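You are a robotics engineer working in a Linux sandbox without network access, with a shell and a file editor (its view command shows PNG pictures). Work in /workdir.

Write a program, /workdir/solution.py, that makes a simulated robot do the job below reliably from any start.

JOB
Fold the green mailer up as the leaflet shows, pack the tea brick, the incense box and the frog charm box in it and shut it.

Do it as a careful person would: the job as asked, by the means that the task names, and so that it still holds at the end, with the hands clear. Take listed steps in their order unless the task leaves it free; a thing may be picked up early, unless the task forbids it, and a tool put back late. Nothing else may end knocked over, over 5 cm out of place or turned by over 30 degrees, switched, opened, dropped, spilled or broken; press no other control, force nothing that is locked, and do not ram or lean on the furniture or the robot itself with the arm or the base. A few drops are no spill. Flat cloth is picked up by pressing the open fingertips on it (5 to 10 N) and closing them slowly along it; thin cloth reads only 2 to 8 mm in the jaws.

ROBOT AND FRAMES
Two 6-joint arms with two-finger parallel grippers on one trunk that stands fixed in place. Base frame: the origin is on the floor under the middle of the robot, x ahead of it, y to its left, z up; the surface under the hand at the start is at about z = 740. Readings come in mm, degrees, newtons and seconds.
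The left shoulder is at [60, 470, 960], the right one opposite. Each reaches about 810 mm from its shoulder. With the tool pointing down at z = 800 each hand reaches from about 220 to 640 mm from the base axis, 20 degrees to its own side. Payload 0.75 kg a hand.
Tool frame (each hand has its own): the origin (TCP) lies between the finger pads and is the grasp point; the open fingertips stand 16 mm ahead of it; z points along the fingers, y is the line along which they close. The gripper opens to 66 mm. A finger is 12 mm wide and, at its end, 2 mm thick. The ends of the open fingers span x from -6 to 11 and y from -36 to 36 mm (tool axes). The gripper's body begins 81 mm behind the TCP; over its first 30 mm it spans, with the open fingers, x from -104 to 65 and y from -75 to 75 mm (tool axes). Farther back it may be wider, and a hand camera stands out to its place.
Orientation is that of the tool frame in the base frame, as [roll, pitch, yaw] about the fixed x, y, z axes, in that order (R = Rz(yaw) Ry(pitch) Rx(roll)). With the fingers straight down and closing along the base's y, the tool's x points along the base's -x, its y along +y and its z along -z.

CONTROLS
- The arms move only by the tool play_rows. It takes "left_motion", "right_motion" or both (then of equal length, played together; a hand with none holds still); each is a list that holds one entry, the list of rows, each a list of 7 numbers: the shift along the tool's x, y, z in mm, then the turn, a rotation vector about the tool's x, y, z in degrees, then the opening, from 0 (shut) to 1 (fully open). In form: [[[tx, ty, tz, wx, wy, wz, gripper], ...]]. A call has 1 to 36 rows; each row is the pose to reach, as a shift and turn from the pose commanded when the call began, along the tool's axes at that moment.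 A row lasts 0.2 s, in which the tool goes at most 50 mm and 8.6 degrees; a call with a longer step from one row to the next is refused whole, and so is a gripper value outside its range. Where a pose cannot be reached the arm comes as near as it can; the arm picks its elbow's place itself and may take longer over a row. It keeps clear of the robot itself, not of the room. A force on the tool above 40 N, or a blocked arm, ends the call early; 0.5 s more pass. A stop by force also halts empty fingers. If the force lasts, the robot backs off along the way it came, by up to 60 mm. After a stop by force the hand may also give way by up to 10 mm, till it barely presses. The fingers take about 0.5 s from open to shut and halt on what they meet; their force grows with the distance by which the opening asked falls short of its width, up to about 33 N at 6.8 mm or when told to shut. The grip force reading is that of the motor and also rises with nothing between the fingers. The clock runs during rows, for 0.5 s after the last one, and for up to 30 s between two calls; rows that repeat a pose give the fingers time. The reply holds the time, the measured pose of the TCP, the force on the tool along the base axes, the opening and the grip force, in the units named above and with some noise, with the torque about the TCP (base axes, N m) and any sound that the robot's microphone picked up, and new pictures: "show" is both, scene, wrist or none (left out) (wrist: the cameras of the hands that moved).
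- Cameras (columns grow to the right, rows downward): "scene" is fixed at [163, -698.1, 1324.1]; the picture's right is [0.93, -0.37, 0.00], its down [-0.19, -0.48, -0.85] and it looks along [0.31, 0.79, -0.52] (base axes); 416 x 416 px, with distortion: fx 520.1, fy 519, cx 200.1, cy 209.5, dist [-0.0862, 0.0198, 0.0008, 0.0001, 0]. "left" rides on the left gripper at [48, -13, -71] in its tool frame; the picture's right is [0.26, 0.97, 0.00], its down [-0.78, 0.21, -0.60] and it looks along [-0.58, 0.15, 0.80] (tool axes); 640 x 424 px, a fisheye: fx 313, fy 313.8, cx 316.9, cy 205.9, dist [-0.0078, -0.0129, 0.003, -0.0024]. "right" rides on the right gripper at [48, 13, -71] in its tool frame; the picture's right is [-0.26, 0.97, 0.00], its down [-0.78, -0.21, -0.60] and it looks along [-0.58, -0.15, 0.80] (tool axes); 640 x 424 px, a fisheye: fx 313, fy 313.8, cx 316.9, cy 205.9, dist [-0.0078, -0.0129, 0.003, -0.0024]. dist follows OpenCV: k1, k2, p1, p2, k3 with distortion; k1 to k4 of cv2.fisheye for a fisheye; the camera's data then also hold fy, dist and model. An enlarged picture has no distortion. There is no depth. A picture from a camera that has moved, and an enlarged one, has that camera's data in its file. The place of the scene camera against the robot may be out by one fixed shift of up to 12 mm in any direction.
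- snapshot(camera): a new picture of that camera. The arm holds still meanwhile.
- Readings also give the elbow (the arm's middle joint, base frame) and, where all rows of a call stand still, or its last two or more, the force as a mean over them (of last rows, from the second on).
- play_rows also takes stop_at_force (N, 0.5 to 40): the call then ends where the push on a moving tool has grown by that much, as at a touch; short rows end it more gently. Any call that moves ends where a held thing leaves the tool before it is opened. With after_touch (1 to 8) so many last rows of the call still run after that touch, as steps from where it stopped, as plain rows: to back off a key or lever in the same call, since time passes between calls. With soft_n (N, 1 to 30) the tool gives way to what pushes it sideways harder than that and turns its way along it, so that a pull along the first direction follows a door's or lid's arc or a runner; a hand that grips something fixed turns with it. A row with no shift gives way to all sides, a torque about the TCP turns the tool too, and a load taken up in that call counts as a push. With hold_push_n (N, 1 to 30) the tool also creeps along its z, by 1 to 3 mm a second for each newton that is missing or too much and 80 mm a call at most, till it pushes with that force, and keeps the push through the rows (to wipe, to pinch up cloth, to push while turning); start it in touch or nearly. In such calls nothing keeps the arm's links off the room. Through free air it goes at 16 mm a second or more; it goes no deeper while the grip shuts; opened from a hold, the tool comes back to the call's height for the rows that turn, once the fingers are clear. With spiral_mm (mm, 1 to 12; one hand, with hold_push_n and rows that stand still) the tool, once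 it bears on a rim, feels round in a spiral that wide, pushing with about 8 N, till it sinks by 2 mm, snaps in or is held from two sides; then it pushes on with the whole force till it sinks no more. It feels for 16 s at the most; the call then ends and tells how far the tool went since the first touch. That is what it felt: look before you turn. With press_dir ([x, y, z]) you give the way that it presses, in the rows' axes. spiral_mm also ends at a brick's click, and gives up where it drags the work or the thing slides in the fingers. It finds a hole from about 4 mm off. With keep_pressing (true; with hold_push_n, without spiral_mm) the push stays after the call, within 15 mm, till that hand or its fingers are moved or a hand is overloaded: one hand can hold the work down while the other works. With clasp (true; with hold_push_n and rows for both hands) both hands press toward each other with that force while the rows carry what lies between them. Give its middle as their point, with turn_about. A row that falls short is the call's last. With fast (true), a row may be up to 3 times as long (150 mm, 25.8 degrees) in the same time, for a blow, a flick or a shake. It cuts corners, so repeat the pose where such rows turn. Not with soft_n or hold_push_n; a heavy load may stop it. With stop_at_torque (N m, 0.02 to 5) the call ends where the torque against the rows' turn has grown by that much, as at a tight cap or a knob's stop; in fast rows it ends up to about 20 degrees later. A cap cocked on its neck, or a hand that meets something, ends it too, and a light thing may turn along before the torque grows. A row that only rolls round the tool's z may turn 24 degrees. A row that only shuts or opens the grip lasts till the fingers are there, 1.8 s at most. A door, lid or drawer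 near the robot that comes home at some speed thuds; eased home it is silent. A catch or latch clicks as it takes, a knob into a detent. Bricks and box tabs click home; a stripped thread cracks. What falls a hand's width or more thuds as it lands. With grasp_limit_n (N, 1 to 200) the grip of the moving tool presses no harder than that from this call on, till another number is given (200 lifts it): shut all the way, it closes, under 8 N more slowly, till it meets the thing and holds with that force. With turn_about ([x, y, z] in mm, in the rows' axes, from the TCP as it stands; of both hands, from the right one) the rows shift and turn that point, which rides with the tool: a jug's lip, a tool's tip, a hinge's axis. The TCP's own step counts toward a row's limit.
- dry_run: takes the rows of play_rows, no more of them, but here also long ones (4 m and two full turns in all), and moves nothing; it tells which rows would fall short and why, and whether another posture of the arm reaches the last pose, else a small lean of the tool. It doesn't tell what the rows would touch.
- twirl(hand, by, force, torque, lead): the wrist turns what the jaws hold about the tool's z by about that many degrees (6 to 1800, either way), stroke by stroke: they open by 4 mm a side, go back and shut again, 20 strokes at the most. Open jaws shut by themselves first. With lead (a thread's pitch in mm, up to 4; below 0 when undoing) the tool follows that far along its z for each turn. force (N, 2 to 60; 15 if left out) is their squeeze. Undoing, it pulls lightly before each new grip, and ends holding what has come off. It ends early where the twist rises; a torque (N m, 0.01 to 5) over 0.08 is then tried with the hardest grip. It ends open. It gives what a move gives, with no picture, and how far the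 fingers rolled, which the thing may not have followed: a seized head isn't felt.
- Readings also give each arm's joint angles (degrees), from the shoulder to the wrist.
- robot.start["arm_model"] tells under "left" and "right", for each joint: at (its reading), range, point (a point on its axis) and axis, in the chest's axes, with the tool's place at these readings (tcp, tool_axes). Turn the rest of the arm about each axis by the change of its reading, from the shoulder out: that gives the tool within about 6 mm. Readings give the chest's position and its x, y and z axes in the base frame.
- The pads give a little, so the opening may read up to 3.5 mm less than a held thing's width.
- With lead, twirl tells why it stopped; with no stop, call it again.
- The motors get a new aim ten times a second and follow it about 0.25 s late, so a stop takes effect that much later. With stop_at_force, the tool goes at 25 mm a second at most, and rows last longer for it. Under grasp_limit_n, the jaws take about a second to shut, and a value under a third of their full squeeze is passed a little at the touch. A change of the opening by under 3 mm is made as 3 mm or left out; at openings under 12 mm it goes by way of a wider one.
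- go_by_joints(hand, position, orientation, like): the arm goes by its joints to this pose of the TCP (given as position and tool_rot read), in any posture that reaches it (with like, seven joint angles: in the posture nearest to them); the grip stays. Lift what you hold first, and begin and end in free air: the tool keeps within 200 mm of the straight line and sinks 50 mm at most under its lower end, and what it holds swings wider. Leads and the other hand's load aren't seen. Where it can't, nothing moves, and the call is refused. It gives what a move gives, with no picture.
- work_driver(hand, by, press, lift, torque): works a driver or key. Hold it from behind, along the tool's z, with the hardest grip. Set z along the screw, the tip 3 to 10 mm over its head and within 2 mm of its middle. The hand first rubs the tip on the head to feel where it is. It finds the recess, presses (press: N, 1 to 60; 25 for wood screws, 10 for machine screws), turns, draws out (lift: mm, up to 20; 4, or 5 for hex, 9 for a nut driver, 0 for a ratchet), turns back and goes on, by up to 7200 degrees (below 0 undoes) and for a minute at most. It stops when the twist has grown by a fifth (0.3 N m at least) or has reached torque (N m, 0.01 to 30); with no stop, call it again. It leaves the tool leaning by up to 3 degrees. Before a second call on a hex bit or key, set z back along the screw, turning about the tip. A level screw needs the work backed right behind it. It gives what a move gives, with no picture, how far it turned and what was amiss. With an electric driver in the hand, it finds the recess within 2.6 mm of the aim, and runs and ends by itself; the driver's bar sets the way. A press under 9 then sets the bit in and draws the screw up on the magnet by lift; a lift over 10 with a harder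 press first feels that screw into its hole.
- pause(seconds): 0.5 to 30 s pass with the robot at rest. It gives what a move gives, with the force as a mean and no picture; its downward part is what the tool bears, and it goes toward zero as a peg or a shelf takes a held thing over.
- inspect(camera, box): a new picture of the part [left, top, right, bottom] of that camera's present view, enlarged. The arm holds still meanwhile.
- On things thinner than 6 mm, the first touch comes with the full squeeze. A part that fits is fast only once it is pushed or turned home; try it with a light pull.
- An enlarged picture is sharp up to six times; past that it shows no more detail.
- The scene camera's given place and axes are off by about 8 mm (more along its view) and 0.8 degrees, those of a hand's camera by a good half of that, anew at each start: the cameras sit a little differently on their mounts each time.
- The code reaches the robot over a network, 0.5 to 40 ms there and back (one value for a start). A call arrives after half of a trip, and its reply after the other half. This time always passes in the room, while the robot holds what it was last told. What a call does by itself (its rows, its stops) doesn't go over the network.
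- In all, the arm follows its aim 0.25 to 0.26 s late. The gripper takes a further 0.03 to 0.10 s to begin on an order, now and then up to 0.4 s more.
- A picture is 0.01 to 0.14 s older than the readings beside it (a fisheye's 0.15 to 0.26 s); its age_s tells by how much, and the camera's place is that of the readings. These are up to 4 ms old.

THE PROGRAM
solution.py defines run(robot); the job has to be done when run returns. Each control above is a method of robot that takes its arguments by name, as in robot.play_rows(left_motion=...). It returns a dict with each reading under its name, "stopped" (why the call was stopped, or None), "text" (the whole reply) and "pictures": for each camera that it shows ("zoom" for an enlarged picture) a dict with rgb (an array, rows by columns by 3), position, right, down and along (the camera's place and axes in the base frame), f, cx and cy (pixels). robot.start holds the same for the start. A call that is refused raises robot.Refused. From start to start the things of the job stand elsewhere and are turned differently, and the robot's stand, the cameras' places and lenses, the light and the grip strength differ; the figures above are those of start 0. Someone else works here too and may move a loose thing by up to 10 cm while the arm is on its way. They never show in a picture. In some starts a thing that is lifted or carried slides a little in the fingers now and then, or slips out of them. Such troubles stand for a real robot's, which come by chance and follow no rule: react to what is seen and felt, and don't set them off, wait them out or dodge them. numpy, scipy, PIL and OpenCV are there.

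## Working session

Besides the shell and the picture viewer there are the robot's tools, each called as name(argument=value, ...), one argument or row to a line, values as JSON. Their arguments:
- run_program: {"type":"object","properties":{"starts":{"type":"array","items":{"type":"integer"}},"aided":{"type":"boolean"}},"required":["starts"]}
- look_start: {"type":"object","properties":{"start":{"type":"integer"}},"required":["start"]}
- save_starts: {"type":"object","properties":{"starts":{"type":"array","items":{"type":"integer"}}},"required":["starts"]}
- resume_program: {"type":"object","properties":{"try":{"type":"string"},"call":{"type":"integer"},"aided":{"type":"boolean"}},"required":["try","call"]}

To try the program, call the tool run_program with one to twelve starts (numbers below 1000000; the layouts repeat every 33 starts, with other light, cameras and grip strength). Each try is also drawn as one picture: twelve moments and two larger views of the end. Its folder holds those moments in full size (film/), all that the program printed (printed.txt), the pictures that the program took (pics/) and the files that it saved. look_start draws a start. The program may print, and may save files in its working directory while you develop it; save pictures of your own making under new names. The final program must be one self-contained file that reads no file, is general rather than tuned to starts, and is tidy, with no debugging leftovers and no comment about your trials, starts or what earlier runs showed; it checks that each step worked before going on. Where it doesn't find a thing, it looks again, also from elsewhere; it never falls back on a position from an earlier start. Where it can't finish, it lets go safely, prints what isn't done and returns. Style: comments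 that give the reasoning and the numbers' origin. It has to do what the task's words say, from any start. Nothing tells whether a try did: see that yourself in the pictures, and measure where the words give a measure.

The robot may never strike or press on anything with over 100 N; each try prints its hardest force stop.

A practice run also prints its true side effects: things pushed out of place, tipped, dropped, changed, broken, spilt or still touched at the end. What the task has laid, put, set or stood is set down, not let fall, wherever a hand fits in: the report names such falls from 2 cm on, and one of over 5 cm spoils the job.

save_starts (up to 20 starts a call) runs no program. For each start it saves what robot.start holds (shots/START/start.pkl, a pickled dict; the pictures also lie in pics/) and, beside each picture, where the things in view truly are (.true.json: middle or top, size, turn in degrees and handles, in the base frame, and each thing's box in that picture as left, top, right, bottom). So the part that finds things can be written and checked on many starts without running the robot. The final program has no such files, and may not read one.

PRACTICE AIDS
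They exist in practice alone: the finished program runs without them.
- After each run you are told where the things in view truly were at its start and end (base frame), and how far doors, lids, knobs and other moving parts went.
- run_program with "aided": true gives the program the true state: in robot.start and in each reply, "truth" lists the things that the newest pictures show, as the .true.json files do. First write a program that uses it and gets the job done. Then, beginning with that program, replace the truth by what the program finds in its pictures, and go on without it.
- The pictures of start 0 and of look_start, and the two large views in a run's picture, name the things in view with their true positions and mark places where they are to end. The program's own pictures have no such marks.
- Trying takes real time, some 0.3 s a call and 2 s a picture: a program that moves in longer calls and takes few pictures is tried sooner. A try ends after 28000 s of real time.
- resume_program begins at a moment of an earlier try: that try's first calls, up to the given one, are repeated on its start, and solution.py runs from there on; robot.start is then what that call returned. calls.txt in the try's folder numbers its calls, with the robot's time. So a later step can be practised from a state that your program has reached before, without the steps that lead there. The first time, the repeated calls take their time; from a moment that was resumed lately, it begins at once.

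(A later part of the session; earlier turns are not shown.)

```bash
cd /workdir; cat src/e_move.py; cat src/k_look.py
```

```text
# ---------------------------------------------------------------------------------------------------------------
# Moving the hands

class Pose:
    """A hand's pose in the mailer's frame: the point midway between the fingertips, the tool's axes, the opening
    (0 to 1) and the force that the hand is to exert."""

    def __init__(self, at, axes, grip=0., push=NONE):
        self.at, self.axes, self.grip, self.push = np.array(at, float), axes, grip, np.array(push, float)

    def moved(self, step=NONE, **changes):
        return Pose(**{**vars(self), 'at': self.at + step, **changes})

    def turned(self, point, vector):
        spin = turn(vector)
        return Pose(point + spin @ (self.at - point), spin @ self.axes, self.grip, self.push)


def finger_at(point, axes, toward, grip=1., push=NONE):
    """The pose that puts the end of one finger's pad at `point`: the finger that the other lies `toward` from."""
    return Pose(point + axes[:, 1] * np.sign(axes[:, 1] @ toward) * 33 * grip, axes, grip, push)


def through(pose_for, *keys):
    """Poses for numbers that go from key to key, by 6 at the most at a time."""
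    keys = np.array(keys, float)
    between = [a + k * (b - a) for a, b in zip(keys, keys[1:]) for k in steps(0, 1, 6 / max(*np.abs(b - a), 6))]
    return [pose_for(*numbers) for numbers in (keys[0], *between)]


class Hands:
    """Moves the two hands. Poses are written for the left hand and side; face(-1) mirrors them for the right."""

    PARK = vec(5, -25, 125, 0, 75, 0)  # joints: folded up high over the arm's own side
    PACE = vec(2.2, 2.2, 1.6, .9, 1, .8) / 6  # rows per degree of each joint: about 25 mm a row at the hand

    def __init__(self, robot):
        self.robot = robot
        self.arms = {1: Arm(robot.start, 'left'), -1: Arm(robot.start, 'right')}
        self.mailer, self.things, self.locked = None, {}, set()  # locked: the sides whose tabs have clicked
        self.earlier = []  # the other shapes and places that the mailer may have kept since the last look
        self.creases = list(CREASES)  # those that can still move
        self.packed = []
        self.station = None  # where the mailer is to lie for the step at hand
        self.stirred = True  # whether a hand has moved since the last look
        self.items = [Item(*item) for item in ITEMS]
        self.face(1)

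    def face(self, side):
        self.side, self.mirror = side, np.diag([1., side, 1.])
        self.own, self.other = self.arms[side], self.arms[-side]

    def call(self, control, **arguments):
        reply = getattr(self.robot, control)(**arguments)
        for arm in self.arms.values():
            arm.read(reply)
        if re.search('heard:.*click', reply['text']):
            self.locked.add(self.side)
        self.stirred |= control != 'snapshot'
        return reply

    def photo(self, arm):
        picture = developed(self.call('snapshot', camera=arm.name)['pictures'][arm.name])
        return arm, arm.q.copy(), picture

    @property
    def frame(self):
        return rz(self.mailer.yaw) @ self.mirror

    def to_base(self, pose):
        axes = self.frame @ pose.axes @ self.mirror
        return self.mailer.origin + self.frame @ pose.at - axes @ TIP, axes

    def pose_of(self, arm, q):
        tcp, axes = arm.pose(q)
        return Pose(self.frame.T @ (tcp + axes @ TIP - self.mailer.origin), self.frame.T @ axes @ self.mirror,
                    arm.grip, self.frame.T @ arm.push)

    def where(self, arm):
        return self.pose_of(arm, arm.q)

    def aim(self, arm):
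        return self.pose_of(arm, arm.goal)

    def by_joints(self, arm, q):
        tcp, axes = arm.chain(q)[:2]
        self.call('go_by_joints', hand=arm.name, position=tcp.tolist(), like=np.insert(q, 2, 0).tolist(),
                  orientation=Rotation.from_matrix(axes).as_euler('xyz', degrees=True).tolist())
        arm.sent = q

    def anchor(self, arm, q=None):
        """Rows count from the pose last commanded, which is unknown at first and after a stop. A move by joints
        makes it known: to the command q, or else to where the arm stands."""
        if q is None:
            arm.goal, arm.push = arm.q.copy(), NONE
        try:
            self.by_joints(arm, arm.command(arm.q, 0) if q is None else q)
        except self.robot.Refused:
            arm.sent = arm.command(arm.q, 0)

    def track(self, arm, poses, speed=15, spin=5, q=None):
        """Rows (joints, opening, force) along straight lines through the poses, from the arm's goal or from q."""
        last, q = (self.aim(arm), arm.goal) if q is None else (poses[0], q)
        rows = []
        for pose in poses:
            change = turn_of(last.axes.T @ pose.axes)
            for k in steps(0, 1, 1 / max(1, norm(pose.at - last.at) / speed, norm(change) / spin)):
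                between = Pose(last.at + k * (pose.at - last.at), last.axes @ turn(k * change))
                nearby = [p for p in arm.postures(*self.to_base(between)) if np.abs(p - q).max() < 45]
                if not nearby:
                    raise Trouble(f'the {arm.name} hand cannot reach {between.at.round()}')
                q = nearby[0]
                rows.append((q, last.grip + k * (pose.grip - last.grip),
                             self.frame @ (last.push + k * (pose.push - last.push))))
            last = pose
        return rows

    def play(self, tracks, slips=True, **options):
        """Plays rows for one or both arms ({arm: rows}), after checking that the hands miss each other."""
        count = max(map(len, tracks.values())) + 3  # the last rows let the arms settle
        tracks = {arm: rows + rows[-1:] * (count - len(rows)) for arm, rows in tracks.items()}
        for k in range(count - 3):
            states = [tracks[arm][k] if arm in tracks else (arm.goal, arm.grip) for arm in self.arms.values()]
            left, right = [(*arm.pose(state[0]), state[1]) for arm, state in zip(self.arms.values(), states)]
            if hand_distance(*left, hand_points(*right)) < 3:
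                raise Trouble('the hands would meet')
        commands = {}
        for arm, rows in tracks.items():
            commands[arm], since, heading, still = [(arm.sent, arm.grip)], arm.goal.copy(), np.zeros(6), 0
            for q, grip, arm.push in rows:
                # Friction opposes the way that each joint goes. At rest it fades, and a lead kept up against it
                # would turn into some 10 N on whatever the hand touches.
                still = still + 1 if np.allclose(q, arm.goal, atol=1e-3) else 0
                went = np.abs(q - since) > .05
                heading[went], since[went], arm.goal = np.sign(q - since)[went], q[went], q
                heading *= still < 2
                commands[arm].append((arm.command(q, heading), grip))
        # A row may go 50 mm and 8.6 degrees; longer ones are split, for both arms alike.
        rows = {arm: [] for arm in tracks}
        for k in range(count):
            ends = [(*arm.chain(c[k][0])[:2], *arm.chain(c[k + 1][0])[:2]) for arm, c in commands.items()]
            parts = max(1, *(max(norm(b - a) / 45, norm(turn_of(m.T @ n)) / 8) for a, m, b, n in ends))
            for arm, c in commands.items():
                rows[arm] += [(c[k][0] + s * (c[k + 1][0] - c[k][0]), c[k + 1][1]) for s in steps(0, 1, 1 / parts)]
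        first, count = 0, len(rows[arm])
        while first < count:
            motions = {}
            for arm in rows:
                start, axes = arm.chain(arm.sent)[:2]
                motion = []
                for arm.sent, arm.grip in rows[arm][first:first + 36]:
                    tcp, tool = arm.chain(arm.sent)[:2]
                    motion.append(np.r_[axes.T @ (tcp - start), turn_of(axes.T @ tool), np.clip(arm.grip, 0, 1)].tolist())
                motions[arm.name + '_motion'] = [motion]
            try:
                reply = self.call('play_rows', **motions, **options)
            except self.robot.Refused as refusal:
                reply = {'stopped': str(refusal), 'text': ''}
            slipped = re.search(r'row (\d+).*held thing left', reply['text'])
            first += int(slipped[1]) if slipped else 36
            if slipped and slips:
                # Card that gives way between the fingers counts as a lost grasp, which slackens both arms.
                first = min(first, count - 1)
                for arm in sorted(self.arms.values(), key=lambda arm: arm in rows):
                    self.anchor(arm, rows[arm][first - 1][0] if arm in rows else arm.sent)
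            elif reply['stopped'] or 'short' in reply['text']:
                for arm in self.arms.values():
                    self.anchor(arm)
                    arm.grip = 0 if arm.load else arm.gap / 66
                raise Trouble(f'a move was cut short: {reply["stopped"] or "out of reach"}')

    def go(self, arm, *poses, speed=15, spin=5, **options):
        self.play({arm: self.track(arm, poses, speed, spin)}, **options)

    def go_both(self, own, other, speed=15, spin=5):
        self.play({arm: self.track(arm, poses, speed, spin) for arm, poses in ((self.own, own), (self.other, other))})

    def obstacles(self, arm, without=()):
        """Points on all that the arm has to miss: the mailer, the other things and the other arm."""
        other = self.arms[-arm.sign]
        elbow, wrist = other.chain(other.goal)[2][2:4]
        clouds = [hand_points(*other.pose(other.goal), other.grip), *self.things.values()]
        clouds += [np.linspace(elbow, wrist, 15) + 30 * way for way in (X, -X, UP, -UP)]
        return np.vstack(clouds + ([self.mailer.cloud(without)] if self.mailer else []))

    def room(self, arm, q, grip, cloud):
        """The hand's distance from the nearest obstacle, from the table and from what surrounds the work."""
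        tcp, axes = arm.pose(q)
        points = hand_points(tcp, axes, grip)
        return min(hand_distance(tcp, axes, grip, cloud), deck_distance(points) - 8, points[:, 2].min() - TABLE,
                   leaflet_distance(points) + 15, clutter_distance(points) + 15)

    def route(self, arm, goal, grips):
        """Joints, a row apart, that lead to the goal through free air. Two trees of ways are grown from the two ends
        toward random postures till they meet; then corners are cut. Only near a tight end may the way be tight."""
        cloud, ends, dice = self.obstacles(arm), (arm.goal, goal), np.random.default_rng(0)
        rooms = [self.room(arm, end, grip, cloud) for end, grip in zip(ends, grips)]

        def rows_apart(a, b):
            return np.abs((b - a) * self.PACE).max(-1)

        def leg(a, b):
            """The part of the straight way that is free, and whether that is all of it."""
            way = [a + k * (b - a) for k in steps(0, 1, 1 / max(rows_apart(a, b), 1))]
            for k, q in enumerate(way):
                spans = [rows_apart(q, end) for end in ends]
                need = min(25, *(room - .3 * min(abs(room), 25) + 2.5 * max(span - 1, 0) for room, span in zip(rooms, spans)))
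                grip = grips[np.argmin(spans)] if min(spans) < 3 else max(grips)
                if arm.margin(q) < 1 or q[2] - arm.kink < 15 or self.room(arm, q, grip, cloud) < need:
                    return way[:k], False
            return way, True

        def grow(tree, target):
            way = tree[np.argmin(rows_apart(np.array([way[-1] for way in tree]), target))]
            more, whole = leg(way[-1], target)
            tree += [way + more[:k + 1] for k in range(len(more))]
            return way + more, whole

        trees = [[[end]] for end in ends]
        for k in range(600):
            near = (ends[k % 2], self.PARK)[k % 6 > 3]
            first, _ = grow(trees[k % 2], near + dice.normal(size=6) * (k > 1) * dice.uniform(1, 12) / self.PACE)
            second, met = grow(trees[1 - k % 2], first[-1])
            if met:
                rest, way = (first + second[-2::-1])[::1 - 2 * (k % 2)], [arm.goal]
                while len(rest) > 1:
                    cuts = ((n, *leg(rest[0], rest[n])) for n in range(len(rest) - 1, 1, -2))
                    n, more, _ = next((cut for cut in cuts if cut[2]), (1, rest[1:2], True))
                    way, rest = way + more, rest[n:]
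                return way[1:]
        raise Trouble(f'no free way for the {arm.name} hand')

    def swing(self, arm, q, grip):
        """Goes to the joints q through free air."""
        if np.allclose(arm.goal, q) and arm.grip == grip:
            return
        way, jump = self.route(arm, q, (arm.grip, grip)), False
        grips = np.interp(range(len(way)), (min(2, len(way) / 2 - 2), max(len(way) - 4, len(way) / 2 - 1)), (arm.grip, grip))
        # Rows cannot take the wrist through its stretched posture, so those parts are done by joints.
        for stretched, part in itertools.groupby(zip(way, grips, [NONE] * len(way)), key=lambda row: abs(row[0][4]) < 15):
            part = list(part)
            if jump:
                self.by_joints(arm, part[0][0])
                arm.goal = part[0][0]
            if not stretched:
                self.play({arm: part})
            jump = stretched

    def rehearse(self, arm, poses):
        """The best posture for a stroke: degrees to spare along it, and its rows."""
        best = (0, None)
        for q in arm.postures(*self.to_base(poses[0])):
            try:
                rows = self.track(arm, poses, 25, 10, q)
            except Trouble:
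                continue
            best = max(best, (min(arm.ease(row[0]) for row in rows), rows), key=lambda option: option[0])
        return best

    def approach(self, arm, poses):
        """Goes to the first of the poses, in the posture that suits the whole stroke."""
        ease, rows = self.rehearse(arm, poses)
        if ease < 15:
            raise Trouble(f'the {arm.name} hand cannot make its stroke')
        self.swing(arm, rows[0][0], poses[0].grip)

    def park(self, arm):
        self.swing(arm, self.PARK, arm.grip)

    def sweep(self, arm, poses):
        """Points on all that the hand passes through in a stroke."""
        rows = self.rehearse(arm, poses)[1]
        if not rows:
            raise Trouble(f'the {arm.name} hand cannot make its stroke')
        points = np.vstack([hand_points(*arm.pose(q), grip) for q, grip, _ in rows])
        return points[np.unique(np.floor(points / 11), axis=0, return_index=True)[1]]

    def free_poses(self, arm, points, hand, card):
        """Poses of the shut hand on any of the points, the best first: easy, upright, and well clear of the clouds
        of the other hand (the robot itself refuses to come within some 20 mm) and of the card."""
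        options = []
        for yaw, lean, way in itertools.product(range(0, 360, 30), (0, 12, 24, 34, 42), range(0, 360, 30)):
            axes = upright(yaw, lean * cos(way), lean * sin(way))
            for rank, point in enumerate(points if lean or not way else []):
                pose = Pose((*point, CARD), axes)
                at = self.to_base(pose)
                ease = max(map(arm.ease, arm.postures(*at)), default=0)
                body = BODY_POINTS @ at[1].T + at[0]
                if min(ease, deck_distance(body), leaflet_distance(body) + 20, body[:, 2].min() - TABLE) < 22:
                    continue
                room = min(hand_distance(*at, 0, card), 16)
                room = min(room, hand_distance(*at, 0, hand) - 14) if room > 1 else 0
                if room > 1 and hand_distance(*at, 0, hand) > 19:
                    options.append((room + .2 * min(ease, 40) - .1 * lean - 2 * rank, pose))
        return [pose for _, pose in sorted(options, key=lambda option: -option[0])]

    # -- Looking

    def picture(self, arm):
        _, q, picture = self.photo(arm)
        return arm.camera(picture, q)

    def watch(self, arm):
        picture = shifted(self.picture(arm), arm.watch_error)
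        picture['votes'][arm.other_green & (picture['votes'] > 0)] = 0
        return picture

    def locate(self, *pictures):
        """The free hands step back and look where the mailer is and how it is folded. If they can make no sense of
        what they see, a hand that holds it lets go and looks too."""
        free = [arm for arm in self.arms.values() if not (arm.push.any() or arm.load)]
        for arm in free:
            self.stand_back(arm)
        if not self.stirred:
            return
        guesses, views = [self.mailer, *self.earlier], list(map(self.watch, free))
        self.mailer, misfit = track_mailer([*views, *pictures], guesses, self.creases)
        if len(views) == 2 and self.packed == self.items:
            likeness, angle = lid_by_print(views, self.mailer)
            if likeness > .6:
                self.mailer = self.mailer.changed({'lid': angle})
        self.earlier, self.stirred = [], False
        self.report_look(guesses, misfit, len(free), len(pictures))
        if misfit > 1000 and any(arm.push.any() for arm in self.arms.values()):
            self.earlier = guesses
            self.hands_off()
            self.locate()

    def sees(self, item, picture, around, reach, least=.58):
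        """Whether the item shows in the picture, noting where. Other things on the table match by 0.5 at the most.
        Glare or distance may leave less than that, which is still enough just where the item was last."""
        worth, at, yaw = find_item(picture, item, around, reach)
        if item.at is not None and norm((at - item.at)[:2]) < 8:
            least = .3
        self.report_item(item, worth, at, yaw, least)
        if worth > least:
            item.at, item.yaw = at, yaw
            self.things[item.name] = item.cloud()
        return worth > least

    def find_items(self):
        """Each hand looks over its half of the table, from one place after another while an item is missing."""
        missing = [item for item in self.items if item not in self.packed]
        for q, arm in itertools.product(self.SEARCH, self.arms.values()):
            if missing:
                self.stand_back(self.arms[-arm.sign])
                self.swing(arm, vec(*q), 1)
                picture = self.picture(arm)
                missing = [item for item in missing if not self.sees(item, picture, (450, 200 * arm.sign, TABLE), 270)]
        self.hands_off()
        for item in missing:
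            if not (self.locked and self.look_inside(item, CARD)):
                raise Trouble(f'the {item.name} is not to be seen')

    def look_at(self, item, arm):
        """A hand that is over the item looks at it, and around it as far as someone may have moved it."""
        return self.sees(item, self.picture(arm), item.at, 120)

    def look_inside(self, item, height):
        """A hand looks down into the mailer. Glare may hide part of an item, but nothing else there is like it."""
        arm = self.arms[1]
        self.hands_off()
        self.face(1)
        self.approach(arm, [Pose((-20, 0, 125), upright(180, -self.LEAN), 1)])
        found = self.sees(item, self.picture(arm), self.mailer.origin + height * UP, 80, .42)
        self.stand_back(arm)
        return found
```

```bash
cd /workdir; for f in runs/10[89]_start*/trace.txt runs/110_start*/trace.txt; do awk -v f=$f '/mark side1/{s=1} /mark side-1/{s=2} /slid at/{c[s+0]++} END{print f, c[0]+0, c[1]+0, c[2]+0}' $f; done; grep -n -B8 -A12 "^546" runs/110_start56/trace.txt | cut -c1-200
```

```text
runs/108_start49/trace.txt 5 0 5
runs/108_start51/trace.txt 2 0 0
runs/108_start53/trace.txt 0 0 0
runs/108_start55/trace.txt 5 0 2
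runs/108_start57/trace.txt 4 0 7
runs/108_start59/trace.txt 7 0 0
runs/108_start61/trace.txt 5 0 0
runs/108_start63/trace.txt 5 0 10
runs/109_start33/trace.txt 4 0 4
runs/109_start35/trace.txt 5 0 0
runs/109_start37/trace.txt 5 0 0
runs/109_start38/trace.txt 4 0 5
runs/109_start41/trace.txt 5 0 0
runs/109_start43/trace.txt 4 0 3
runs/109_start45/trace.txt 6 0 0
runs/109_start47/trace.txt 5 0 0
runs/110_start50/trace.txt 4 3 0
runs/110_start52/trace.txt 4 0 0
runs/110_start54/trace.txt 4 0 5
runs/110_start56/trace.txt 6 4 0
runs/110_start58/trace.txt 4 0 0
runs/110_start60/trace.txt 4 0 0
runs/110_start62/trace.txt 4 0 0
runs/110_start64/trace.txt 5 0 8
runs/110_start65/trace.txt 4 0 0
234-527    pulled at -11 113 109 miss -1.4 0.9 -4.2 F -1 1 -7 gap 1.8 | oF -2 -0 25 | m 394.4 -5.0 -2.2 0.0 S-=70 T-=0 I-=21
235-531 look 1 0 mis 0 d 0.8 -0.6 -0.1 S-=20 T-=32 I-=17
236-531 # raising the side walls and rolling them in -1 stage 2 [1, 1, 0] m 398 -0 -2 S-=38 T-=2 I-=30
237-537 LOOK 2 0 mis 0 d 1.1 -1.1 0.1 WRONG S-=32-12 T-=1+31
238-537      choose (90, 0, -46) 14.4
239-540    front held at -20 205 240 miss 0.5 0.5 0.8 F 1 -0 -0 gap 66.0 | oF 1 1 13 | m 393.2 -5.6 -2.7 1.0 S-=32
240-541 look 1 0 mis 0 d 0.7 -0.4 0.1
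241-544 ! ['stopped in row 11 (right hand): the force on the tool passed its limit at 41 N (the readings are from after the stop); the commanded pose is now the measured one']
242:546 TROUBLE Trouble('a move was cut short: stopped in row 11 (right hand): the force on the tool passed its limit at 41 N (the readings are from after the stop); the commanded pose is now the meas
243-556 LOOK 2 0 mis 0 d 0.5 -1.2 -0.5 S-=9 T-=27 I-=13 WRONG T-=1+26 I-=39-26
244-556 # raising the side walls and rolling them in -1 stage 1 [1, 1, 1] m 398 20 -2 S-=11 I-=39
245-556 # sliding the mailer into place -1 stage 0 [0] m 398 20 -2 
246-556      slide [-8. 83. 75.] [ 0.  -1.  -0.2]
247-559      slide [  0. -50.   4.] [ 0.2  0.  -1. ]
248-564    slid at -11 63 75 miss 0.4 0.3 0.2 F 2 6 14 gap 33.0 | oF -2 2 10 | m 394.6 2.8 -1.7 0.0 BE+=91
249-572 LOOK 2 0 mis 0 d 0.7 -1.4 -0.3 WRONG T-=1+27 I-=39-25
250-572 # sliding the mailer into place 1 stage 0 [1] m 397 9 -2 BE+=89 FE-=83
251-572      slide [-8. 83. 75.] [ 0.  -1.  -0.2]
252-575      slide [  0. -50.   4.] [ 0.2  0.  -1. ]
253-580    slid at -11 73 75 miss 0.2 -0.4 0.0 F 3 3 13 gap 32.8 | oF 2 11 12 | m 392.6 -1.0 -1.6 0.0 S-=12
254-588 LOOK 2 0 mis 0 d 0.9 -0.9 -0.2 WRONG T-=1+27 I-=39-25
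```

```bash
cd /workdir; cat > dev/prer.py <<'E'
exec(open('/workdir/dev/ds.py').read())
import re,glob
for d in sys.argv[1:]:
    L={e['n']:e for e in pickle.load(open(d+'/log.pkl','rb'))}
    tr=open(d+'/trace.txt').read().split('\n'); out=[]
    for i,l in enumerate(tr):
        if ' ironed at' in l or ('TROUBLE' in l and 'roll_over' in l):
            n=int(l.split()[0]); k=max(m for m in L if m<n and 'look' in L[m]); e=L[k]; s=e['side']; lk=e['look']
            t=lk['true'][3]; m=lk['est'][3]
            out.append('/'.join('%.0f'%t[(c,s)] for c in('side','top','inner'))+'~'+'/'.join('%.0f'%m[(c,s)] for c in('side','top','inner')))
    print(d[5:],'  '.join(out))
E
python3 dev/prer.py runs/10[6789]_start* runs/110_start* 2>&1 | tail -45
```

```text
106_start34 
107_start34 
108_start49 29/23/13~29/23/13  28/14/23~28/14/23
108_start51 
108_start53 
108_start55 30/16/17~30/16/17  50/48/66~50/48/59  31/7/26~31/7/26
108_start57 31/13/24~31/13/24  31/16/21~31/16/21
108_start59 31/6/31~31/6/27  50/51/66~50/51/66  49/51/66~49/51/66  31/6/27~31/6/27
108_start61 31/6/32~31/6/29  30/16/18~30/16/18
108_start63 30/21/14~30/21/14  31/16/19~31/16/19
109_start33 33/1/30~33/1/30  32/17/16~32/17/16
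109_start35 27/21/18~27/21/18  29/22/17~29/22/17
109_start37 27/20/20~27/20/20  50/47/66~50/47/63
109_start38 30/20/18~30/20/18  30/15/23~30/15/23
109_start41 30/6/28~30/6/28  27/24/16~27/24/16
109_start43 31/16/8~31/16/18  31/15/21~31/15/21
109_start45 31/17/37~31/17/22  51/49/65~51/49/52  51/53/62~51/53/65
109_start47 30/22/16~30/22/16  51/46/62~51/46/64  31/11/24~31/11/24
110_start50 32/6/24~32/6/24  30/11/26~30/11/26
110_start52 32/4/30~32/4/30  31/17/20~31/17/20
110_start54 32/13/30~32/13/18  32/6/27~32/6/27
110_start56 31/6/27~31/6/27  20/33/18~20/33/18  27/23/17~27/23/17
110_start58 30/27/33~30/27/9  23/19/29~23/19/29
110_start60 30/12/25~30/12/25  31/4/21~31/4/21
110_start62 33/9/20~33/9/20  30/16/20~30/16/20
110_start64 32/9/22~32/9/22  30/18/8~30/18/8
110_start65 29/17/21~29/17/21  30/15/16~30/15/16
```

```bash
cd /workdir; grep -h -E " (carried|entered|down|pressed) at" runs/109_start*/trace.txt runs/110_start*/trace.txt | awk '$2!="down" || $6>60' | awk '{printf "%s %s %s %s | ", $2,$8,$9,$10; if($2=="pressed") print $NF}' | head -30; grep -h -A14 "mark wings" runs/110_start52/trace.txt | cut -c1-170
```

```text
carried 0.4 -0.3 -1.2 | carried -0.1 -0.3 -0.1 | carried -0.2 -2.1 -0.5 | carried -1.9 0.5 -0.7 | carried 0.4 0.3 -1.0 | carried -0.1 0.9 -1.4 | carried -1.3 -1.3 -1.2 | carried -0.5 1.0 -5.3 | entered -0.2 1.9 -5.6 | down 0.2 2.8 -1.9 | pressed 0.5 3.2 -2.5 | 0.0
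carried 0.5 -0.2 -0.2 | carried 0.8 -0.8 -0.9 | carried -0.4 0.1 -1.4 | carried 0.5 -0.4 -0.8 | carried 0.9 -1.3 -0.1 | entered 2.7 0.2 -1.0 | down 2.4 3.6 -2.6 | pressed 2.5 3.8 -3.0 | 0.0
carried 0.6 -0.7 -0.6 | carried 0.2 -0.5 0.6 | carried 0.4 0.2 -0.2 | carried -1.4 0.0 0.3 | carried 2.1 0.3 -0.5 | carried -1.9 -1.1 -1.2 | carried 0.4 0.6 -4.0 | entered 3.8 1.2 -2.9 | down 1.3 2.3 -1.1 | pressed 1.0 2.6 -1.7 | 0.0
carried -0.3 -0.0 1.0 | carried -0.6 -0.1 0.1 | carried 0.4 2.1 -1.3 | carried 1.4 -0.3 -0.5 | carried 0.1 0.3 -1.2 | carried 0.1 -0.0 -1.1 | carried 0.3 -0.1 0.4 | carried 0.5 0.1 -1.2 | entered 5.4 0.5 0.5 | down 1.4 3.4 -1.7 | pressed 1.5 3.7 -1.9 | 0.0
carried 0.6 -0.5 0.0 | carried 0.7 1.6 -0.6 | carried 1.2 0.1 -0.6 | carried 1.5 -1.1 0.1 | carried -0.2 -1.0 -0.9 | carried -0.0 0.7 -3.6 | entered 3.9 2.1 -0.6 | down 1.9 2.4 -1.0 | pressed 1.9 2.9 -1.2 | 0.0
carried -0.6 -0.3 0.4 | carried 1.4 -0.4 -0.7 | carried 1.4 0.7 -0.2 | carried 0.7 -0.5 0.6 | carried 1.3 0.2 -1.9 | carried -2.2 1.3 -1.2 | carried 1.2 0.1 -1.1 | carried -0.8 -0.7 -1.5 | carried -0.9 -0.6 -2.2 | carried -1.1 -0.1 -4.3 | entered 1.1 2.1 -6.6 | down 2.4 3.7 -3.0 | pressed 2.5 3.9 -3.5 | 0.0
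carried -1.3 1.9 -1.6 | carried -0.2 1.1 -1.5 | carried 1.1 -0.5 0.5 | carried 0.3 -0.2 -0.1 | carried -1.3 -1.1 0.7 | carried 0.0 1.8 -0.4 | carried -0.2 -0.4 0.4 | carried -0.6 0.4 -4.4 | entered 2.7 1.1 -4.3 | down 1.9 3.6 -1.8 | pressed 2.0 4.0 -2.1 | 0.0
carried -0.4 0.8 -0.8 | carried -0.5 0.1 -1.1 | carried 1.9 1.4 -0.4 | carried 1.2 -0.5 1.3 | carried -0.8 -0.0 -1.1 | carried -1.3 -0.1 -2.8 | entered 0.8 1.5 -1.8 | down 1.2 2.1 -1.4 | pressed 1.2 2.0 -2.2 | 0.0
carried 0.2 0.8 -0.2 | carried 0.6 -0.2 0.2 | carried 0.4 0.4 -1.5 | carried -0.7 0.9 -0.7 | carried -0.4 -1.0 0.4 | carried -0.7 0.4 -0.4 | carried 1.0 -0.1 -1.4 | entered 1.9 0.4 -1.8 | down 0.4 2.8 -1.5 | pressed 0.7 3.2 -1.9 | 0.0
carried -0.9 -0.9 -0.7 | carried -1.7 0.0 1.2 | carried 0.3 0.3 -1.0 | carried -0.5 -0.7 0.4 | carried 0.1 -0.4 -0.0 | carried -0.2 -0.6 -0.6 | carried 0.9 0.9 -3.2 | entered 4.5 2.0 -0.8 | down 3.4 3.8 -3.1 | pressed 3.1 4.2 -3.3 | 0.0
carried 0.6 -0.4 -0.8 | carried -0.2 -0.3 0.2 | carried -1.2 0.3 0.3 | carried 1.2 -0.7 -1.1 | carried -0.4 -0.7 -1.4 | carried 0.5 -0.6 -1.9 | carried 0.1 0.6 -3.6 | entered 4.1 1.6 -0.0 | down 3.3 3.9 -2.0 | pressed 3.3 4.4 -2.3 | 0.0
carried 1.3 -0.4 -1.9 | carried 1.2 0.8 -0.7 | carried -0.5 1.7 -1.1 | carried -1.8 -1.1 -0.9 | carried 0.7 0.4 0.8 | carried -0.6 0.2 -3.0 | entered 3.4 -0.0 -1.8 | down 2.2 2.7 -1.7 | pressed 2.1 2.9 -2.0 | 0.0
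carried -0.9 -0.7 -2.3 | carried 0.2 0.3 -0.8 | carried 0.7 -2.0 -1.9 | carried 0.3 0.1 -0.8 | carried -0.3 -0.1 0.6 | carried 0.2 0.1 -0.1 | carried -1.2 -0.2 -2.8 | entered 0.9 2.4 -2.0 | down 1.0 3.3 -2.5 | pressed 0.9 3.3 -2.8 | 0.0
carried 0.8 -0.4 0.2 | carried -0.6 -0.2 -1.9 | carried -0.8 1.1 -2.1 | carried 1.2 0.2 0.6 | carried 0.5 0.9 -0.1 | carried -0.1 0.5 0.7 | carried 24.9 4.1 24.4 | entered 40.5 3.9 46.7 | down 40.2 9.2 29.6 | pressed 40.1 9.4 28.1 | 0.0
carried 26.1 3.6 21.4 | entered 22.3 4.3 18.3 | down 19.5 5.9 13.5 | pressed 19.7 5.8 13.5 | 0.0
carried 0.6 -0.2 -0.2 | carried 0.1 0.9 -0.3 | carried 0.5 0.4 -0.0 | carried 0.8 0.5 -1.5 | carried -0.2 -0.2 -1.1 | carried 0.3 0.4 -0.4 | carried -0.5 0.1 -3.8 | entered 0.5 0.5 -2.5 | down 0.7 1.4 -1.9 | pressed 0.7 1.7 -1.9 | 0.0
639 == mark wings t 1866.8
639 # shutting the lid -1 stage 0 [0, 0] m 407 -12 -4 
639      choose (-90, 0, 25, -25) 22.4
642    carried at -16 -25 103 miss -1.3 -0.1 -2.8 F 1 -3 2 gap 38.8 | oF 1 1 20 | m 411.7 -8.0 -3.3 0.0 back=91 lid=50 tuck=119
643    entered at -29 -24 82 miss 0.8 1.5 -1.8 F 1 1 2 gap 35.8 | oF 1 3 20 | m 411.7 -8.0 -3.3 0.0 lid=72 tuck=109
644    down at -49 -23 71 miss 1.2 2.1 -1.4 F 0 2 4 gap 65.8 | oF 1 2 20 | m 411.7 -8.0 -3.3 0.0 lid=92 tuck=88
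646    pressed at -49 -23 70 miss 1.2 2.0 -2.2 F 2 -1 16 gap 66.0 | oF -1 2 19 | m 411.7 -8.0 -3.3 0.0 
658 LOOK 2 0 mis 0 d -0.3 -0.6 0.1 lid=91 tuck=89 WRONG W+=89+13
658 # shutting the lid -1 stage 2 [1, 0] m 408 -12 -3 
658 == mark close_lid t 1922.2
```

```bash
cd /workdir; cat > dev/rimtip.py <<'E'
exec(open('/workdir/dev/ds.py').read())
for d in sys.argv[1:]:
    marks=dict(l.split() for l in open(d+'/marks.txt'))
    if 'wings' not in marks: continue
    n=int(marks['wings']); L=pickle.load(open(d+'/log.pkl','rb'))
    class R: start=L[0]
    b=Dev(R); b.T={}
    for e in L:
        for t in e.get('truth') or []: b.T[t['name'].replace('green mailer ','')]=dict(t,n=e['n'])
        if e['n']==n:
            b.off=e['off']; b.n=n; b.face(e['side']); a=b.other; a.__dict__.update(e['arm'][a.sign]); b.mailer=Mailer(*e['look']['est']); w=b.where(a).at; b.mailer=b.truth()
            print(d[5:],'est',fm(w,1),'true',fm(b.where(a).at,1),'tilt',b.T['green mailer']['tilt'])
E
python3 dev/rimtip.py runs/10[89]_start* runs/110_start*; rm -f trace.txt
```

```text
108_start49 est -10.4 -80.0 73.7 true -9.6 -81.5 73.7 tilt 1
108_start55 est -9.8 -89.6 73.3 true -8.8 -88.2 73.3 tilt 0
108_start57 est -9.5 -79.0 73.6 true -9.9 -80.4 73.6 tilt 1
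108_start61 est -8.9 -82.9 72.9 true -7.0 -82.3 72.9 tilt 0
108_start63 est -12.8 -80.1 74.2 true -11.4 -80.8 74.2 tilt 0
109_start33 est -8.9 -81.8 75.3 true -9.1 -82.2 75.3 tilt 0
109_start35 est -7.5 -83.7 73.8 true -6.2 -83.0 73.8 tilt 0
109_start38 est -8.0 -81.9 74.9 true -6.1 -81.2 74.9 tilt 0
109_start41 est -8.8 -81.7 72.7 true -7.6 -80.8 72.7 tilt 0
109_start43 est -8.3 -82.3 75.3 true -5.6 -81.6 75.3 tilt 0
109_start47 est -9.2 -82.2 75.8 true -8.0 -81.0 75.8 tilt 0
110_start50 est -8.3 -80.2 73.5 true -7.6 -80.5 73.5 tilt 0
110_start52 est -6.4 -84.0 75.9 true -6.8 -83.1 75.9 tilt 0
110_start54 est -9.1 -82.9 74.5 true -9.0 -83.8 74.5 tilt 0
110_start56 est -10.1 -81.3 75.2 true -8.9 -80.5 75.2 tilt 0
110_start58 est -9.1 -82.5 74.8 true -8.1 -82.0 74.8 tilt 0
110_start60 est -6.5 -81.3 74.6 true -7.0 -82.2 74.6 tilt 1
110_start62 est -11.6 -82.1 72.6 true -10.2 -82.0 72.6 tilt 0
110_start64 est -7.0 -80.3 75.8 true -4.3 -79.7 75.8 tilt 0
110_start65 est -3.1 -79.4 73.8 true -2.7 -79.5 73.8 tilt 0
```

```bash
cd /workdir; cat dev/ed.py; cat > tmp/e1.py <<'E'
exec(open('/workdir/dev/ed.py').read())
rep('g_fold.py','''        if top > 30:
''','''        if top > 42:  # it has been ironed before
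''')
rep('g_fold.py','''        """The half open hand laid across a rolled side wall, its tips 4 mm short of the lid. The fingers bear on the
        rim with their edges, since a slanting tip can sink into that narrow strip and stick."""
        return Pose((-8, 83 * side, 75), upright(-90 * side, 0, 78 * side), .5)
''','''        """The half open hand laid on a rolled side wall, its tips midway across. The fingers bear on the rim with
        their edges, since a slanting tip can sink into that narrow strip and stick."""
        return Pose((-8, 85 * side, 75), upright(-90 * side, 0, 78 * side), .5)
''')
cut('g_fold.py','    def sliding_poses(self, side):','    # -- Raising panels that lie flat','''    def sliding_poses(self, side):
        """Poses in which a hand can press on its side of the mailer, each with its merit. The finished box is taken
        between the hands."""
        if len(self.locked) == 2:
            return [(x / 10, Pose((x, (SIDE + CARD / 2 + 6 * cos(lean)) * side, 42), upright(-90 * side, 0, lean * side), .5, -7 * side * Y))
                    for x in (-5, -20) for lean in (45, 55, 65)]
        if side in self.locked:
            return [(0, self.on_rim(side).moved(push=-13 * UP))]
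        if self.fold('back') < 5:
            places, heading, per_lean = [(along, 115) for along in (0, 40, 85, 170)], -self.mailer.yaw, .1
        else:
            rise = np.cumsum([0] + [self.fold((name, side)) for name, _ in SIDE_CREASES])
            places = [(0, out) for out, creases in ((175, 3), (148, 1), (125, 1), (50, 0), (10, 0)) if rise[creases] < 5]
            heading, per_lean = 0, 0
        return [((out - along) / 100 + per_lean * lean,
                 Pose((along, out * side, CARD + 1), rz(heading) @ upright(look, ahead, lean * side), 0, -13 * UP))
                for (along, out), look, lean, ahead in itertools.product(places, range(0, 360, 30), (0, 12, 24), (0, -12))]

    def slide(self, x, y, yaw):
        """Both hands press on the mailer and slide it to a new place. They turn with it unless it is flat."""
        def off(pose, by, share=0.):
            return pose.moved(-by * pose.push / norm(pose.push), push=share * pose.push)

        self.hands_off()
        self.face(1)
        step, spin = self.frame.T @ (vec(x, y, TABLE) - self.mailer.origin), wrap(yaw - self.mailer.yaw)
        shares = np.r_[0, steps(0, 1, 1 / max(norm(step) / 8, abs(spin) / 2.5, 1))]
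        twist, strokes = spin * (self.fold('back') >= 5), []
        for arm in (self.own, self.other):
            options, cloud = [], self.obstacles(arm)
            for merit, pose in self.sliding_poses(arm.sign):
                stroke = [Pose(rz(spin * k) @ pose.at + step * k, rz(twist * k) @ pose.axes, pose.grip, rz(spin * k) @ pose.push)
                          for k in shares]
                moments = [self.to_base(off(stroke[k], 4)) for k in (0, len(stroke) // 2, -1)]
                room = min(28, *(max(map(arm.ease, arm.postures(*at)), default=0) for at in moments))
                if room > 15:
                    # The blank may overhang the table's near edge, so it is pressed only where it is sure to lie.
                    room = min(room, hand_distance(*moments[0], pose.grip, cloud[cloud[:, 2] > TABLE + pose.at[2] + 4]) + 12,
                               *(min(deck_distance(hand_points(*at, 0)), at[0][0] - TABLE_EDGE + 5) for at in moments))
                if room > 15:
                    options.append((room + merit, stroke))
            for _, stroke in sorted(options, key=lambda option: -option[0]):
                path = [off(stroke[0], 10).moved(-50 * stroke[0].axes[:, 2]), *stroke]
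                if self.rehearse(arm, path)[0] > 15 and self.is_free(arm, [path[0], off(stroke[0], 8)], 3):
                    break
            else:
                raise Trouble('the mailer lies out of reach')
            self.report('slide', stroke[0].at, stroke[0].axes[:, 2])
            strokes.append(stroke)
            self.approach(arm, path)
        self.go_both(*([off(s[0], 9)] for s in strokes), speed=10)
        self.go_both(*([off(s[0], -2), s[0]] for s in strokes), speed=2)
        # The table's friction would hold the soft arms back: it is fed forward.
        self.go_both(*([b.moved(push=b.push - .38 * b.push[2] * (b.at - a.at) / max(norm(b.at - a.at), 1)) for a, b in zip(s, s[1:])]
                       for s in strokes))
        self.peek('slid')
        self.go_both(*([off(s[-1], 0, .45), *[off(s[-1], 0)] * 2, off(s[-1], 6), off(s[-1], 6).moved(-55 * s[-1].axes[:, 2])]
                       for s in strokes), speed=8)
        self.expect({'x': x, 'y': y, 'yaw': yaw})

''')
cut('h_shut.py','    def hold_rim(self):','    def fold_wing(self, top):','''    def hold_rim(self):
        """The other hand pins the box by the far side wall. That is 10 mm wide, and the lid's wing passes close by
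        its inner edge. Returns points on that hand."""
        arm, pose = self.other, self.on_rim(-1)
        for tries_left in (2, 1, 0, -1):
            if arm.push.any() and (np.abs(self.where(arm).at - pose.at) < (10, 4, 8)).all():
                return hand_points(*arm.pose(arm.goal), arm.grip)
            if tries_left < 0:
                raise Trouble('no hold on the side wall')
            self.hands_off()
            self.locate()
            self.bear_down(arm, [pose.moved(vec(0, -35, 30)), pose.moved(12 * UP), pose], 22)
            self.check_hold()
            self.report('rim', self.where(arm).at)

''')
rep('h_shut.py',"first = self.fold(wing) - 15\n","first = min(self.fold(wing) - 15, 50)\n")
rep('h_shut.py','''        self.go(arm, *carry[:-8], speed=10)
        self.peek('carried')
        self.go(arm, *carry[-8:], speed=10)
        self.peek('entered')
        self.go(arm, *press, speed=8)
        self.peek('down')
''','''        for part in (carry[:-16], carry[-16:-8], carry[-8:], press):
            self.go(arm, *part, speed=10 if part is not press else 8)
            self.peek('shutting')
            if norm(self.where(arm).at - self.aim(arm).at) > 13:  # a lid that moves freely holds the hand back by 7 at most
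                self.anchor(arm)
                self.expect({'lid': 45})
                raise Trouble('the lid has caught on something')
''')
cut('j_plan.py','    def close_lid(self):',None,'''    def fold_and_shut(self, tried):
        """A wing that has caught on something may be bent back, which is hard to see edge on: it is folded anew."""
        last = 1 if self.mailer.yaw > 0 else -1  # the hand that the mailer is turned to suit goes on to shut it
        if self.fold('lid') < 15:  # beyond that the wings are already in the box
            self.face(1)
            self.achieve('folding the tuck flap', (lambda n: self.fold_tuck(112 + 8 * n), self.bent_by(45, 'tuck')))
            self.mark('tuck')
            for side in (-last, last):
                self.face(side)
                if tried:
                    self.fold_wing(172)
                self.achieve('folding the wings', (lambda n: self.fold_wing(171 + n), self.bent_by(86, ('wing', 1))))
            self.mark('wings')
        self.face(last)
        self.shut()

    def close_lid(self):
        self.achieve('shutting the lid', (self.fold_and_shut, self.bent_by(64, 'lid')),
                     (lambda _: self.press_lid(), self.bent_by(88, 'lid')))
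''')
E
python3 tmp/e1.py; tail -25 src/j_plan.py; cat src/dry.py
```

```text
# ed.py : rep(file, old, new) with a check that old occurs once
def rep(f,old,new):
    p='/workdir/src/'+f; s=open(p).read(); assert s.count(old)==1,(f,s.count(old),old[:60]); open(p,'w').write(s.replace(old,new))
def cut(f,start,end,new):
    p='/workdir/src/'+f; s=open(p).read(); assert s.count(start)==1,(f,s.count(start),start[:60]); a=s.index(start); b=s.index(end,a) if end else len(s); open(p,'w').write(s[:a]+new+s[b:])
        for item, y, height in zip(self.items, (23, -28, 16), (0, 0, tea.size[2])):
            self.achieve(f'packing the {item.name}', (lambda _: self.put_in(item, y * side, height), lambda: self.is_inside(item)),
                         look=lambda: None)
            self.packed.append(item)
        self.things.clear()

    def fold_and_shut(self, tried):
        """A wing that has caught on something may be bent back, which is hard to see edge on: it is folded anew."""
        last = 1 if self.mailer.yaw > 0 else -1  # the hand that the mailer is turned to suit goes on to shut it
        if self.fold('lid') < 15:  # beyond that the wings are already in the box
            self.face(1)
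            self.achieve('folding the tuck flap', (lambda n: self.fold_tuck(112 + 8 * n), self.bent_by(45, 'tuck')))
            self.mark('tuck')
            for side in (-last, last):
                self.face(side)
                if tried:
                    self.fold_wing(172)
                self.achieve('folding the wings', (lambda n: self.fold_wing(171 + n), self.bent_by(86, ('wing', 1))))
            self.mark('wings')
        self.face(last)
        self.shut()

    def close_lid(self):
        self.achieve('shutting the lid', (self.fold_and_shut, self.bent_by(64, 'lid')),
                     (lambda _: self.press_lid(), self.bent_by(88, 'lid')))
# [L=layout] dry.py trial.py : runs a trial without the robot, printing margins per move
import pickle,glob,sys,time,os
open('/workdir/tmp/all%d.py'%os.getpid(),'w').write(src:=''.join(open(f).read() for f in sorted(glob.glob('/workdir/src/[a-s]_*.py'))+['/workdir/src/z_dev.py']+sys.argv[1:2]))
os.rename('/workdir/tmp/all%d.py'%os.getpid(),'/workdir/tmp/all.py')
exec(compile(src,'/workdir/tmp/all.py','exec'))
LAY=pickle.load(open('/workdir/tmp/lay.pkl','rb')); V=int(os.environ.get('V',1))
class Fake:
    start=pickle.load(open('/workdir/shots/14/start.pkl','rb'))
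    class Refused(Exception): pass
class Dry(Dev):
    def __init__(s,L):
        super().__init__(Fake); s.T={}; s.lay=LAY[L]; t=s.lay['green mailer']; s.mailer=Mailer(*t['centre'][:2],wrap(t['yaw']+90)); s.acc={}; s.rows=0
        if M: s.mailer=Mailer(*M)
        s.low={}
        for a in s.arms.values(): a.goal=a.q=a.sent=s.PARK.copy()
    def call(s,c,**k):
        for a in s.arms.values():
            a.q=a.goal.copy(); a.force=-a.push; a.gap=a.grip*66 or (s.want if k.get('grasp_limit_n')==8 or a.load else 55 if k.get('grasp_limit_n',9)<=3 else 2)
        s.locked|={s.side} if s.own.push[2]<-20 and s.aim(s.own).at[2]>65 and s.fold(('side',1))>85 else set(); s.t+=.5+.2*max([len(v[0]) for n,v in k.items() if n.endswith('motion')]+[0]); s.n+=1
        return {'stopped':None,'text':''}
    def photo(s,a): pass
    def by_joints(s,a,q): a.goal=a.q=a.sent=q.copy()
    def play(s,tr,**o):
        for a,rows in tr.items():
            ot=s.arms[-a.sign]; O=hand_points(*ot.pose(ot.goal),ot.grip)
            for q,g,_ in rows:
                p,R=a.pose(q); P=hand_points(p,R,g)
                v=[a.ease(q),deck_distance(P),hand_distance(p,R,g,O) if len(tr)==1 else 60,P[-len(BODY_POINTS):,2].min()-TABLE,leaflet_distance(P),np.abs(P[P[:,2]<TABLE+45,1]).max(initial=0)*-1]
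                s.acc[a.name]=np.minimum(s.acc.get(a.name,[999]*6),v)
        super().play(tr,**o)
    def say(s,*w):
        if V or w[0] in('TROUBLE',) or str(w[1:2])=="('aside',)": print(*[round(x,1) if isinstance(x,float) else x for x in w])
    def report_stage(s,what,stage,tried):
        s.what=what[:3]+what.split()[-1][:4] if what else ''
        if s.acc: s.say('      ease/deck/hand/table/leaf/low y',*[f"{h} {v.round().astype(int)}" for h,v in s.acc.items()]); s.acc={}
        s.say('#',what,s.side,stage,tried,'t',s.t)
    def peek(s,tag=''):
        if V>1: s.report_stage(tag,'','')
    def rehearse(s,a,p):
        r=super().rehearse(a,p)
        if sys._getframe(1).f_code.co_name=='approach': s.low[s.what]=min(s.low.get(s.what,99),round(r[0]))
        return r
    def picture(s,a): pass
    def watch(s,a): pass
    def report_look(s,*a): pass
    def mark(s,n): pass
    def sees(s,i,*a):
        if i.at is None: s.true_item(i)
        s.want=i.size[1]; s.things[i.name]=i.cloud(); return True
    def drag(s,i): a=i.at; super().drag(i); print('drag',i.name,fm(i.at[:2]-a[:2]))
    def true_item(s,i):
        t=s.lay[i.name]; i.at,i.yaw=vec(*t['centre'][:2],TABLE),t['yaw']; s.things[i.name]=i.cloud()
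    def tie(s): pass
    def survey(s): pass
track_mailer=lambda p,g,c:(g[0],0)
Ms=eval('['+os.environ.get('M','None')+']'); Ms=Ms if Ms[0] is None or hasattr(Ms[0],'__len__') else [Ms]
for L,M in itertools.product(eval(os.environ.get('L','22')+','),Ms):
    t=time.time(); b=Dry(L); b.what=''
    try: trial(b); r='ok'
    except Trouble as e: b.report_trouble(e); r='FAIL'
    print('layout',L,M or '',r,'cpu %.0f'%(time.time()-t),'sim %.0f'%b.t,'calls',b.n,*([f'{k}={v}' for k,v in b.low.items() if v<24] if M else []),flush=True)
```

```bash
cd /workdir/src; cat > t6.py <<'E'
def trial(b):
    if not b.T and 'STATE' not in globals():
        m=b.mailer
        b.mailer=Mailer(m.x,m.y,m.yaw,{'front':90,'back':90,'lid':0,'tuck':float(os.environ.get('TK',15)),**{('wing',s):float(os.environ.get('WG',0)) for s in(1,-1)},**{(w,s):90 for w in('front ear','back ear','side','top','inner') for s in(1,-1)}}); b.locked={1,-1}; b.station=SQUARE_PLACE
        b.creases=['front','back','lid','tuck',('wing',1),('wing',-1)]; b.things.clear()
        b.place_blank(*SQUARE_PLACE); return
    b.close_lid(); b.mark('close_lid')
E
export OMP_NUM_THREADS=1; V=1 M='(420,-12,-4)' python3 dry.py t6.py; (V=0 M='(420,20,8),(370,-20,-10),(350,0,15),(440,0,0),(336,-7,0),(396,40,-20),(380,-40,25)' python3 dry.py t6.py > ../tmp/o1 &  TK=80 WG=85 V=0 M='(420,20,8),(370,-20,-10),(350,0,15),(440,0,0),(336,-7,0),(396,40,-20),(380,-40,25)' python3 dry.py t6.py > ../tmp/o2; wait); cat ../tmp/o1 ../tmp/o2 | cut -c1-150
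```

```text
      ease/deck/hand/table/leaf/low y left [ 67 163  50 202 207   0] right [ 67 163  50 201 207   0]
# sliding the mailer into place 1 0 [0] t 6.6
     slide [-5.  93.2 42. ] [ 0.  -0.8 -0.6]
     slide [ -5.  -93.2  42. ] [ 0.   0.8 -0.6]
      ease/deck/hand/table/leaf/low y left [  43  135   50   43   99 -204] right [  43  135   50   43  121 -220]
# sliding the mailer into place 1 1 [1] t 37.6
layout 22 (420, -12, -4) ok cpu 0 sim 38 calls 10
layout 22 (420, 20, 8) ok cpu 0 sim 38 calls 10
layout 22 (370, -20, -10) ok cpu 0 sim 45 calls 12
layout 22 (350, 0, 15) ok cpu 0 sim 45 calls 12
layout 22 (440, 0, 0) ok cpu 0 sim 38 calls 10
layout 22 (336, -7, 0) ok cpu 1 sim 57 calls 14
layout 22 (396, 40, -20) ok cpu 0 sim 43 calls 12
layout 22 (380, -40, 25) ok cpu 0 sim 45 calls 12
layout 22 (420, 20, 8) ok cpu 0 sim 36 calls 10
layout 22 (370, -20, -10) ok cpu 0 sim 37 calls 10
layout 22 (350, 0, 15) ok cpu 0 sim 37 calls 10
layout 22 (440, 0, 0) ok cpu 0 sim 36 calls 10
layout 22 (336, -7, 0) ok cpu 0 sim 37 calls 10
layout 22 (396, 40, -20) ok cpu 0 sim 41 calls 12
layout 22 (380, -40, 25) ok cpu 0 sim 43 calls 12
```

```bash
cd /workdir/src; cat >> t6.py <<'E'
E
python3 - <<'E'
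s=open('t6.py').read().replace("    b.close_lid(); b.mark","    if b.n==731: b.locate(); b.keep_in_place(1); b.fold_and_shut(1)\n    b.close_lid(); b.mark")
open('t6.py','w').write(s)
E
OMP_NUM_THREADS=1 V=0 L=3 python3 dry.py t1.py; ST="110_start64@731 110_start64@tuck 110_start54@pack" ./mk.sh t6.py; cat ../runs/110_start54/marks.txt | tr '\n' ' '; ls ../runs | tail -3
```

```text
     aside incense box [ 540. -290.  740.] 0.0
     aside frog charm box [ 290. -270.  740.] 90.0
     aside regrip tea brick
drag tea brick -46 46
layout 3  ok cpu 45 sim 1615 calls 482
cal 54 make_room 98 front1 118 back 172 square 197 raise_walls 211 ears 282 fold_ears 282 side1 399 side-1 483 make_sides 483 pack 568 tuck 593 wings 715 close_lid 737 110_start62
110_start64
110_start65110_start64@731 731
110_start64@tuck 625
110_start54@pack 568
```

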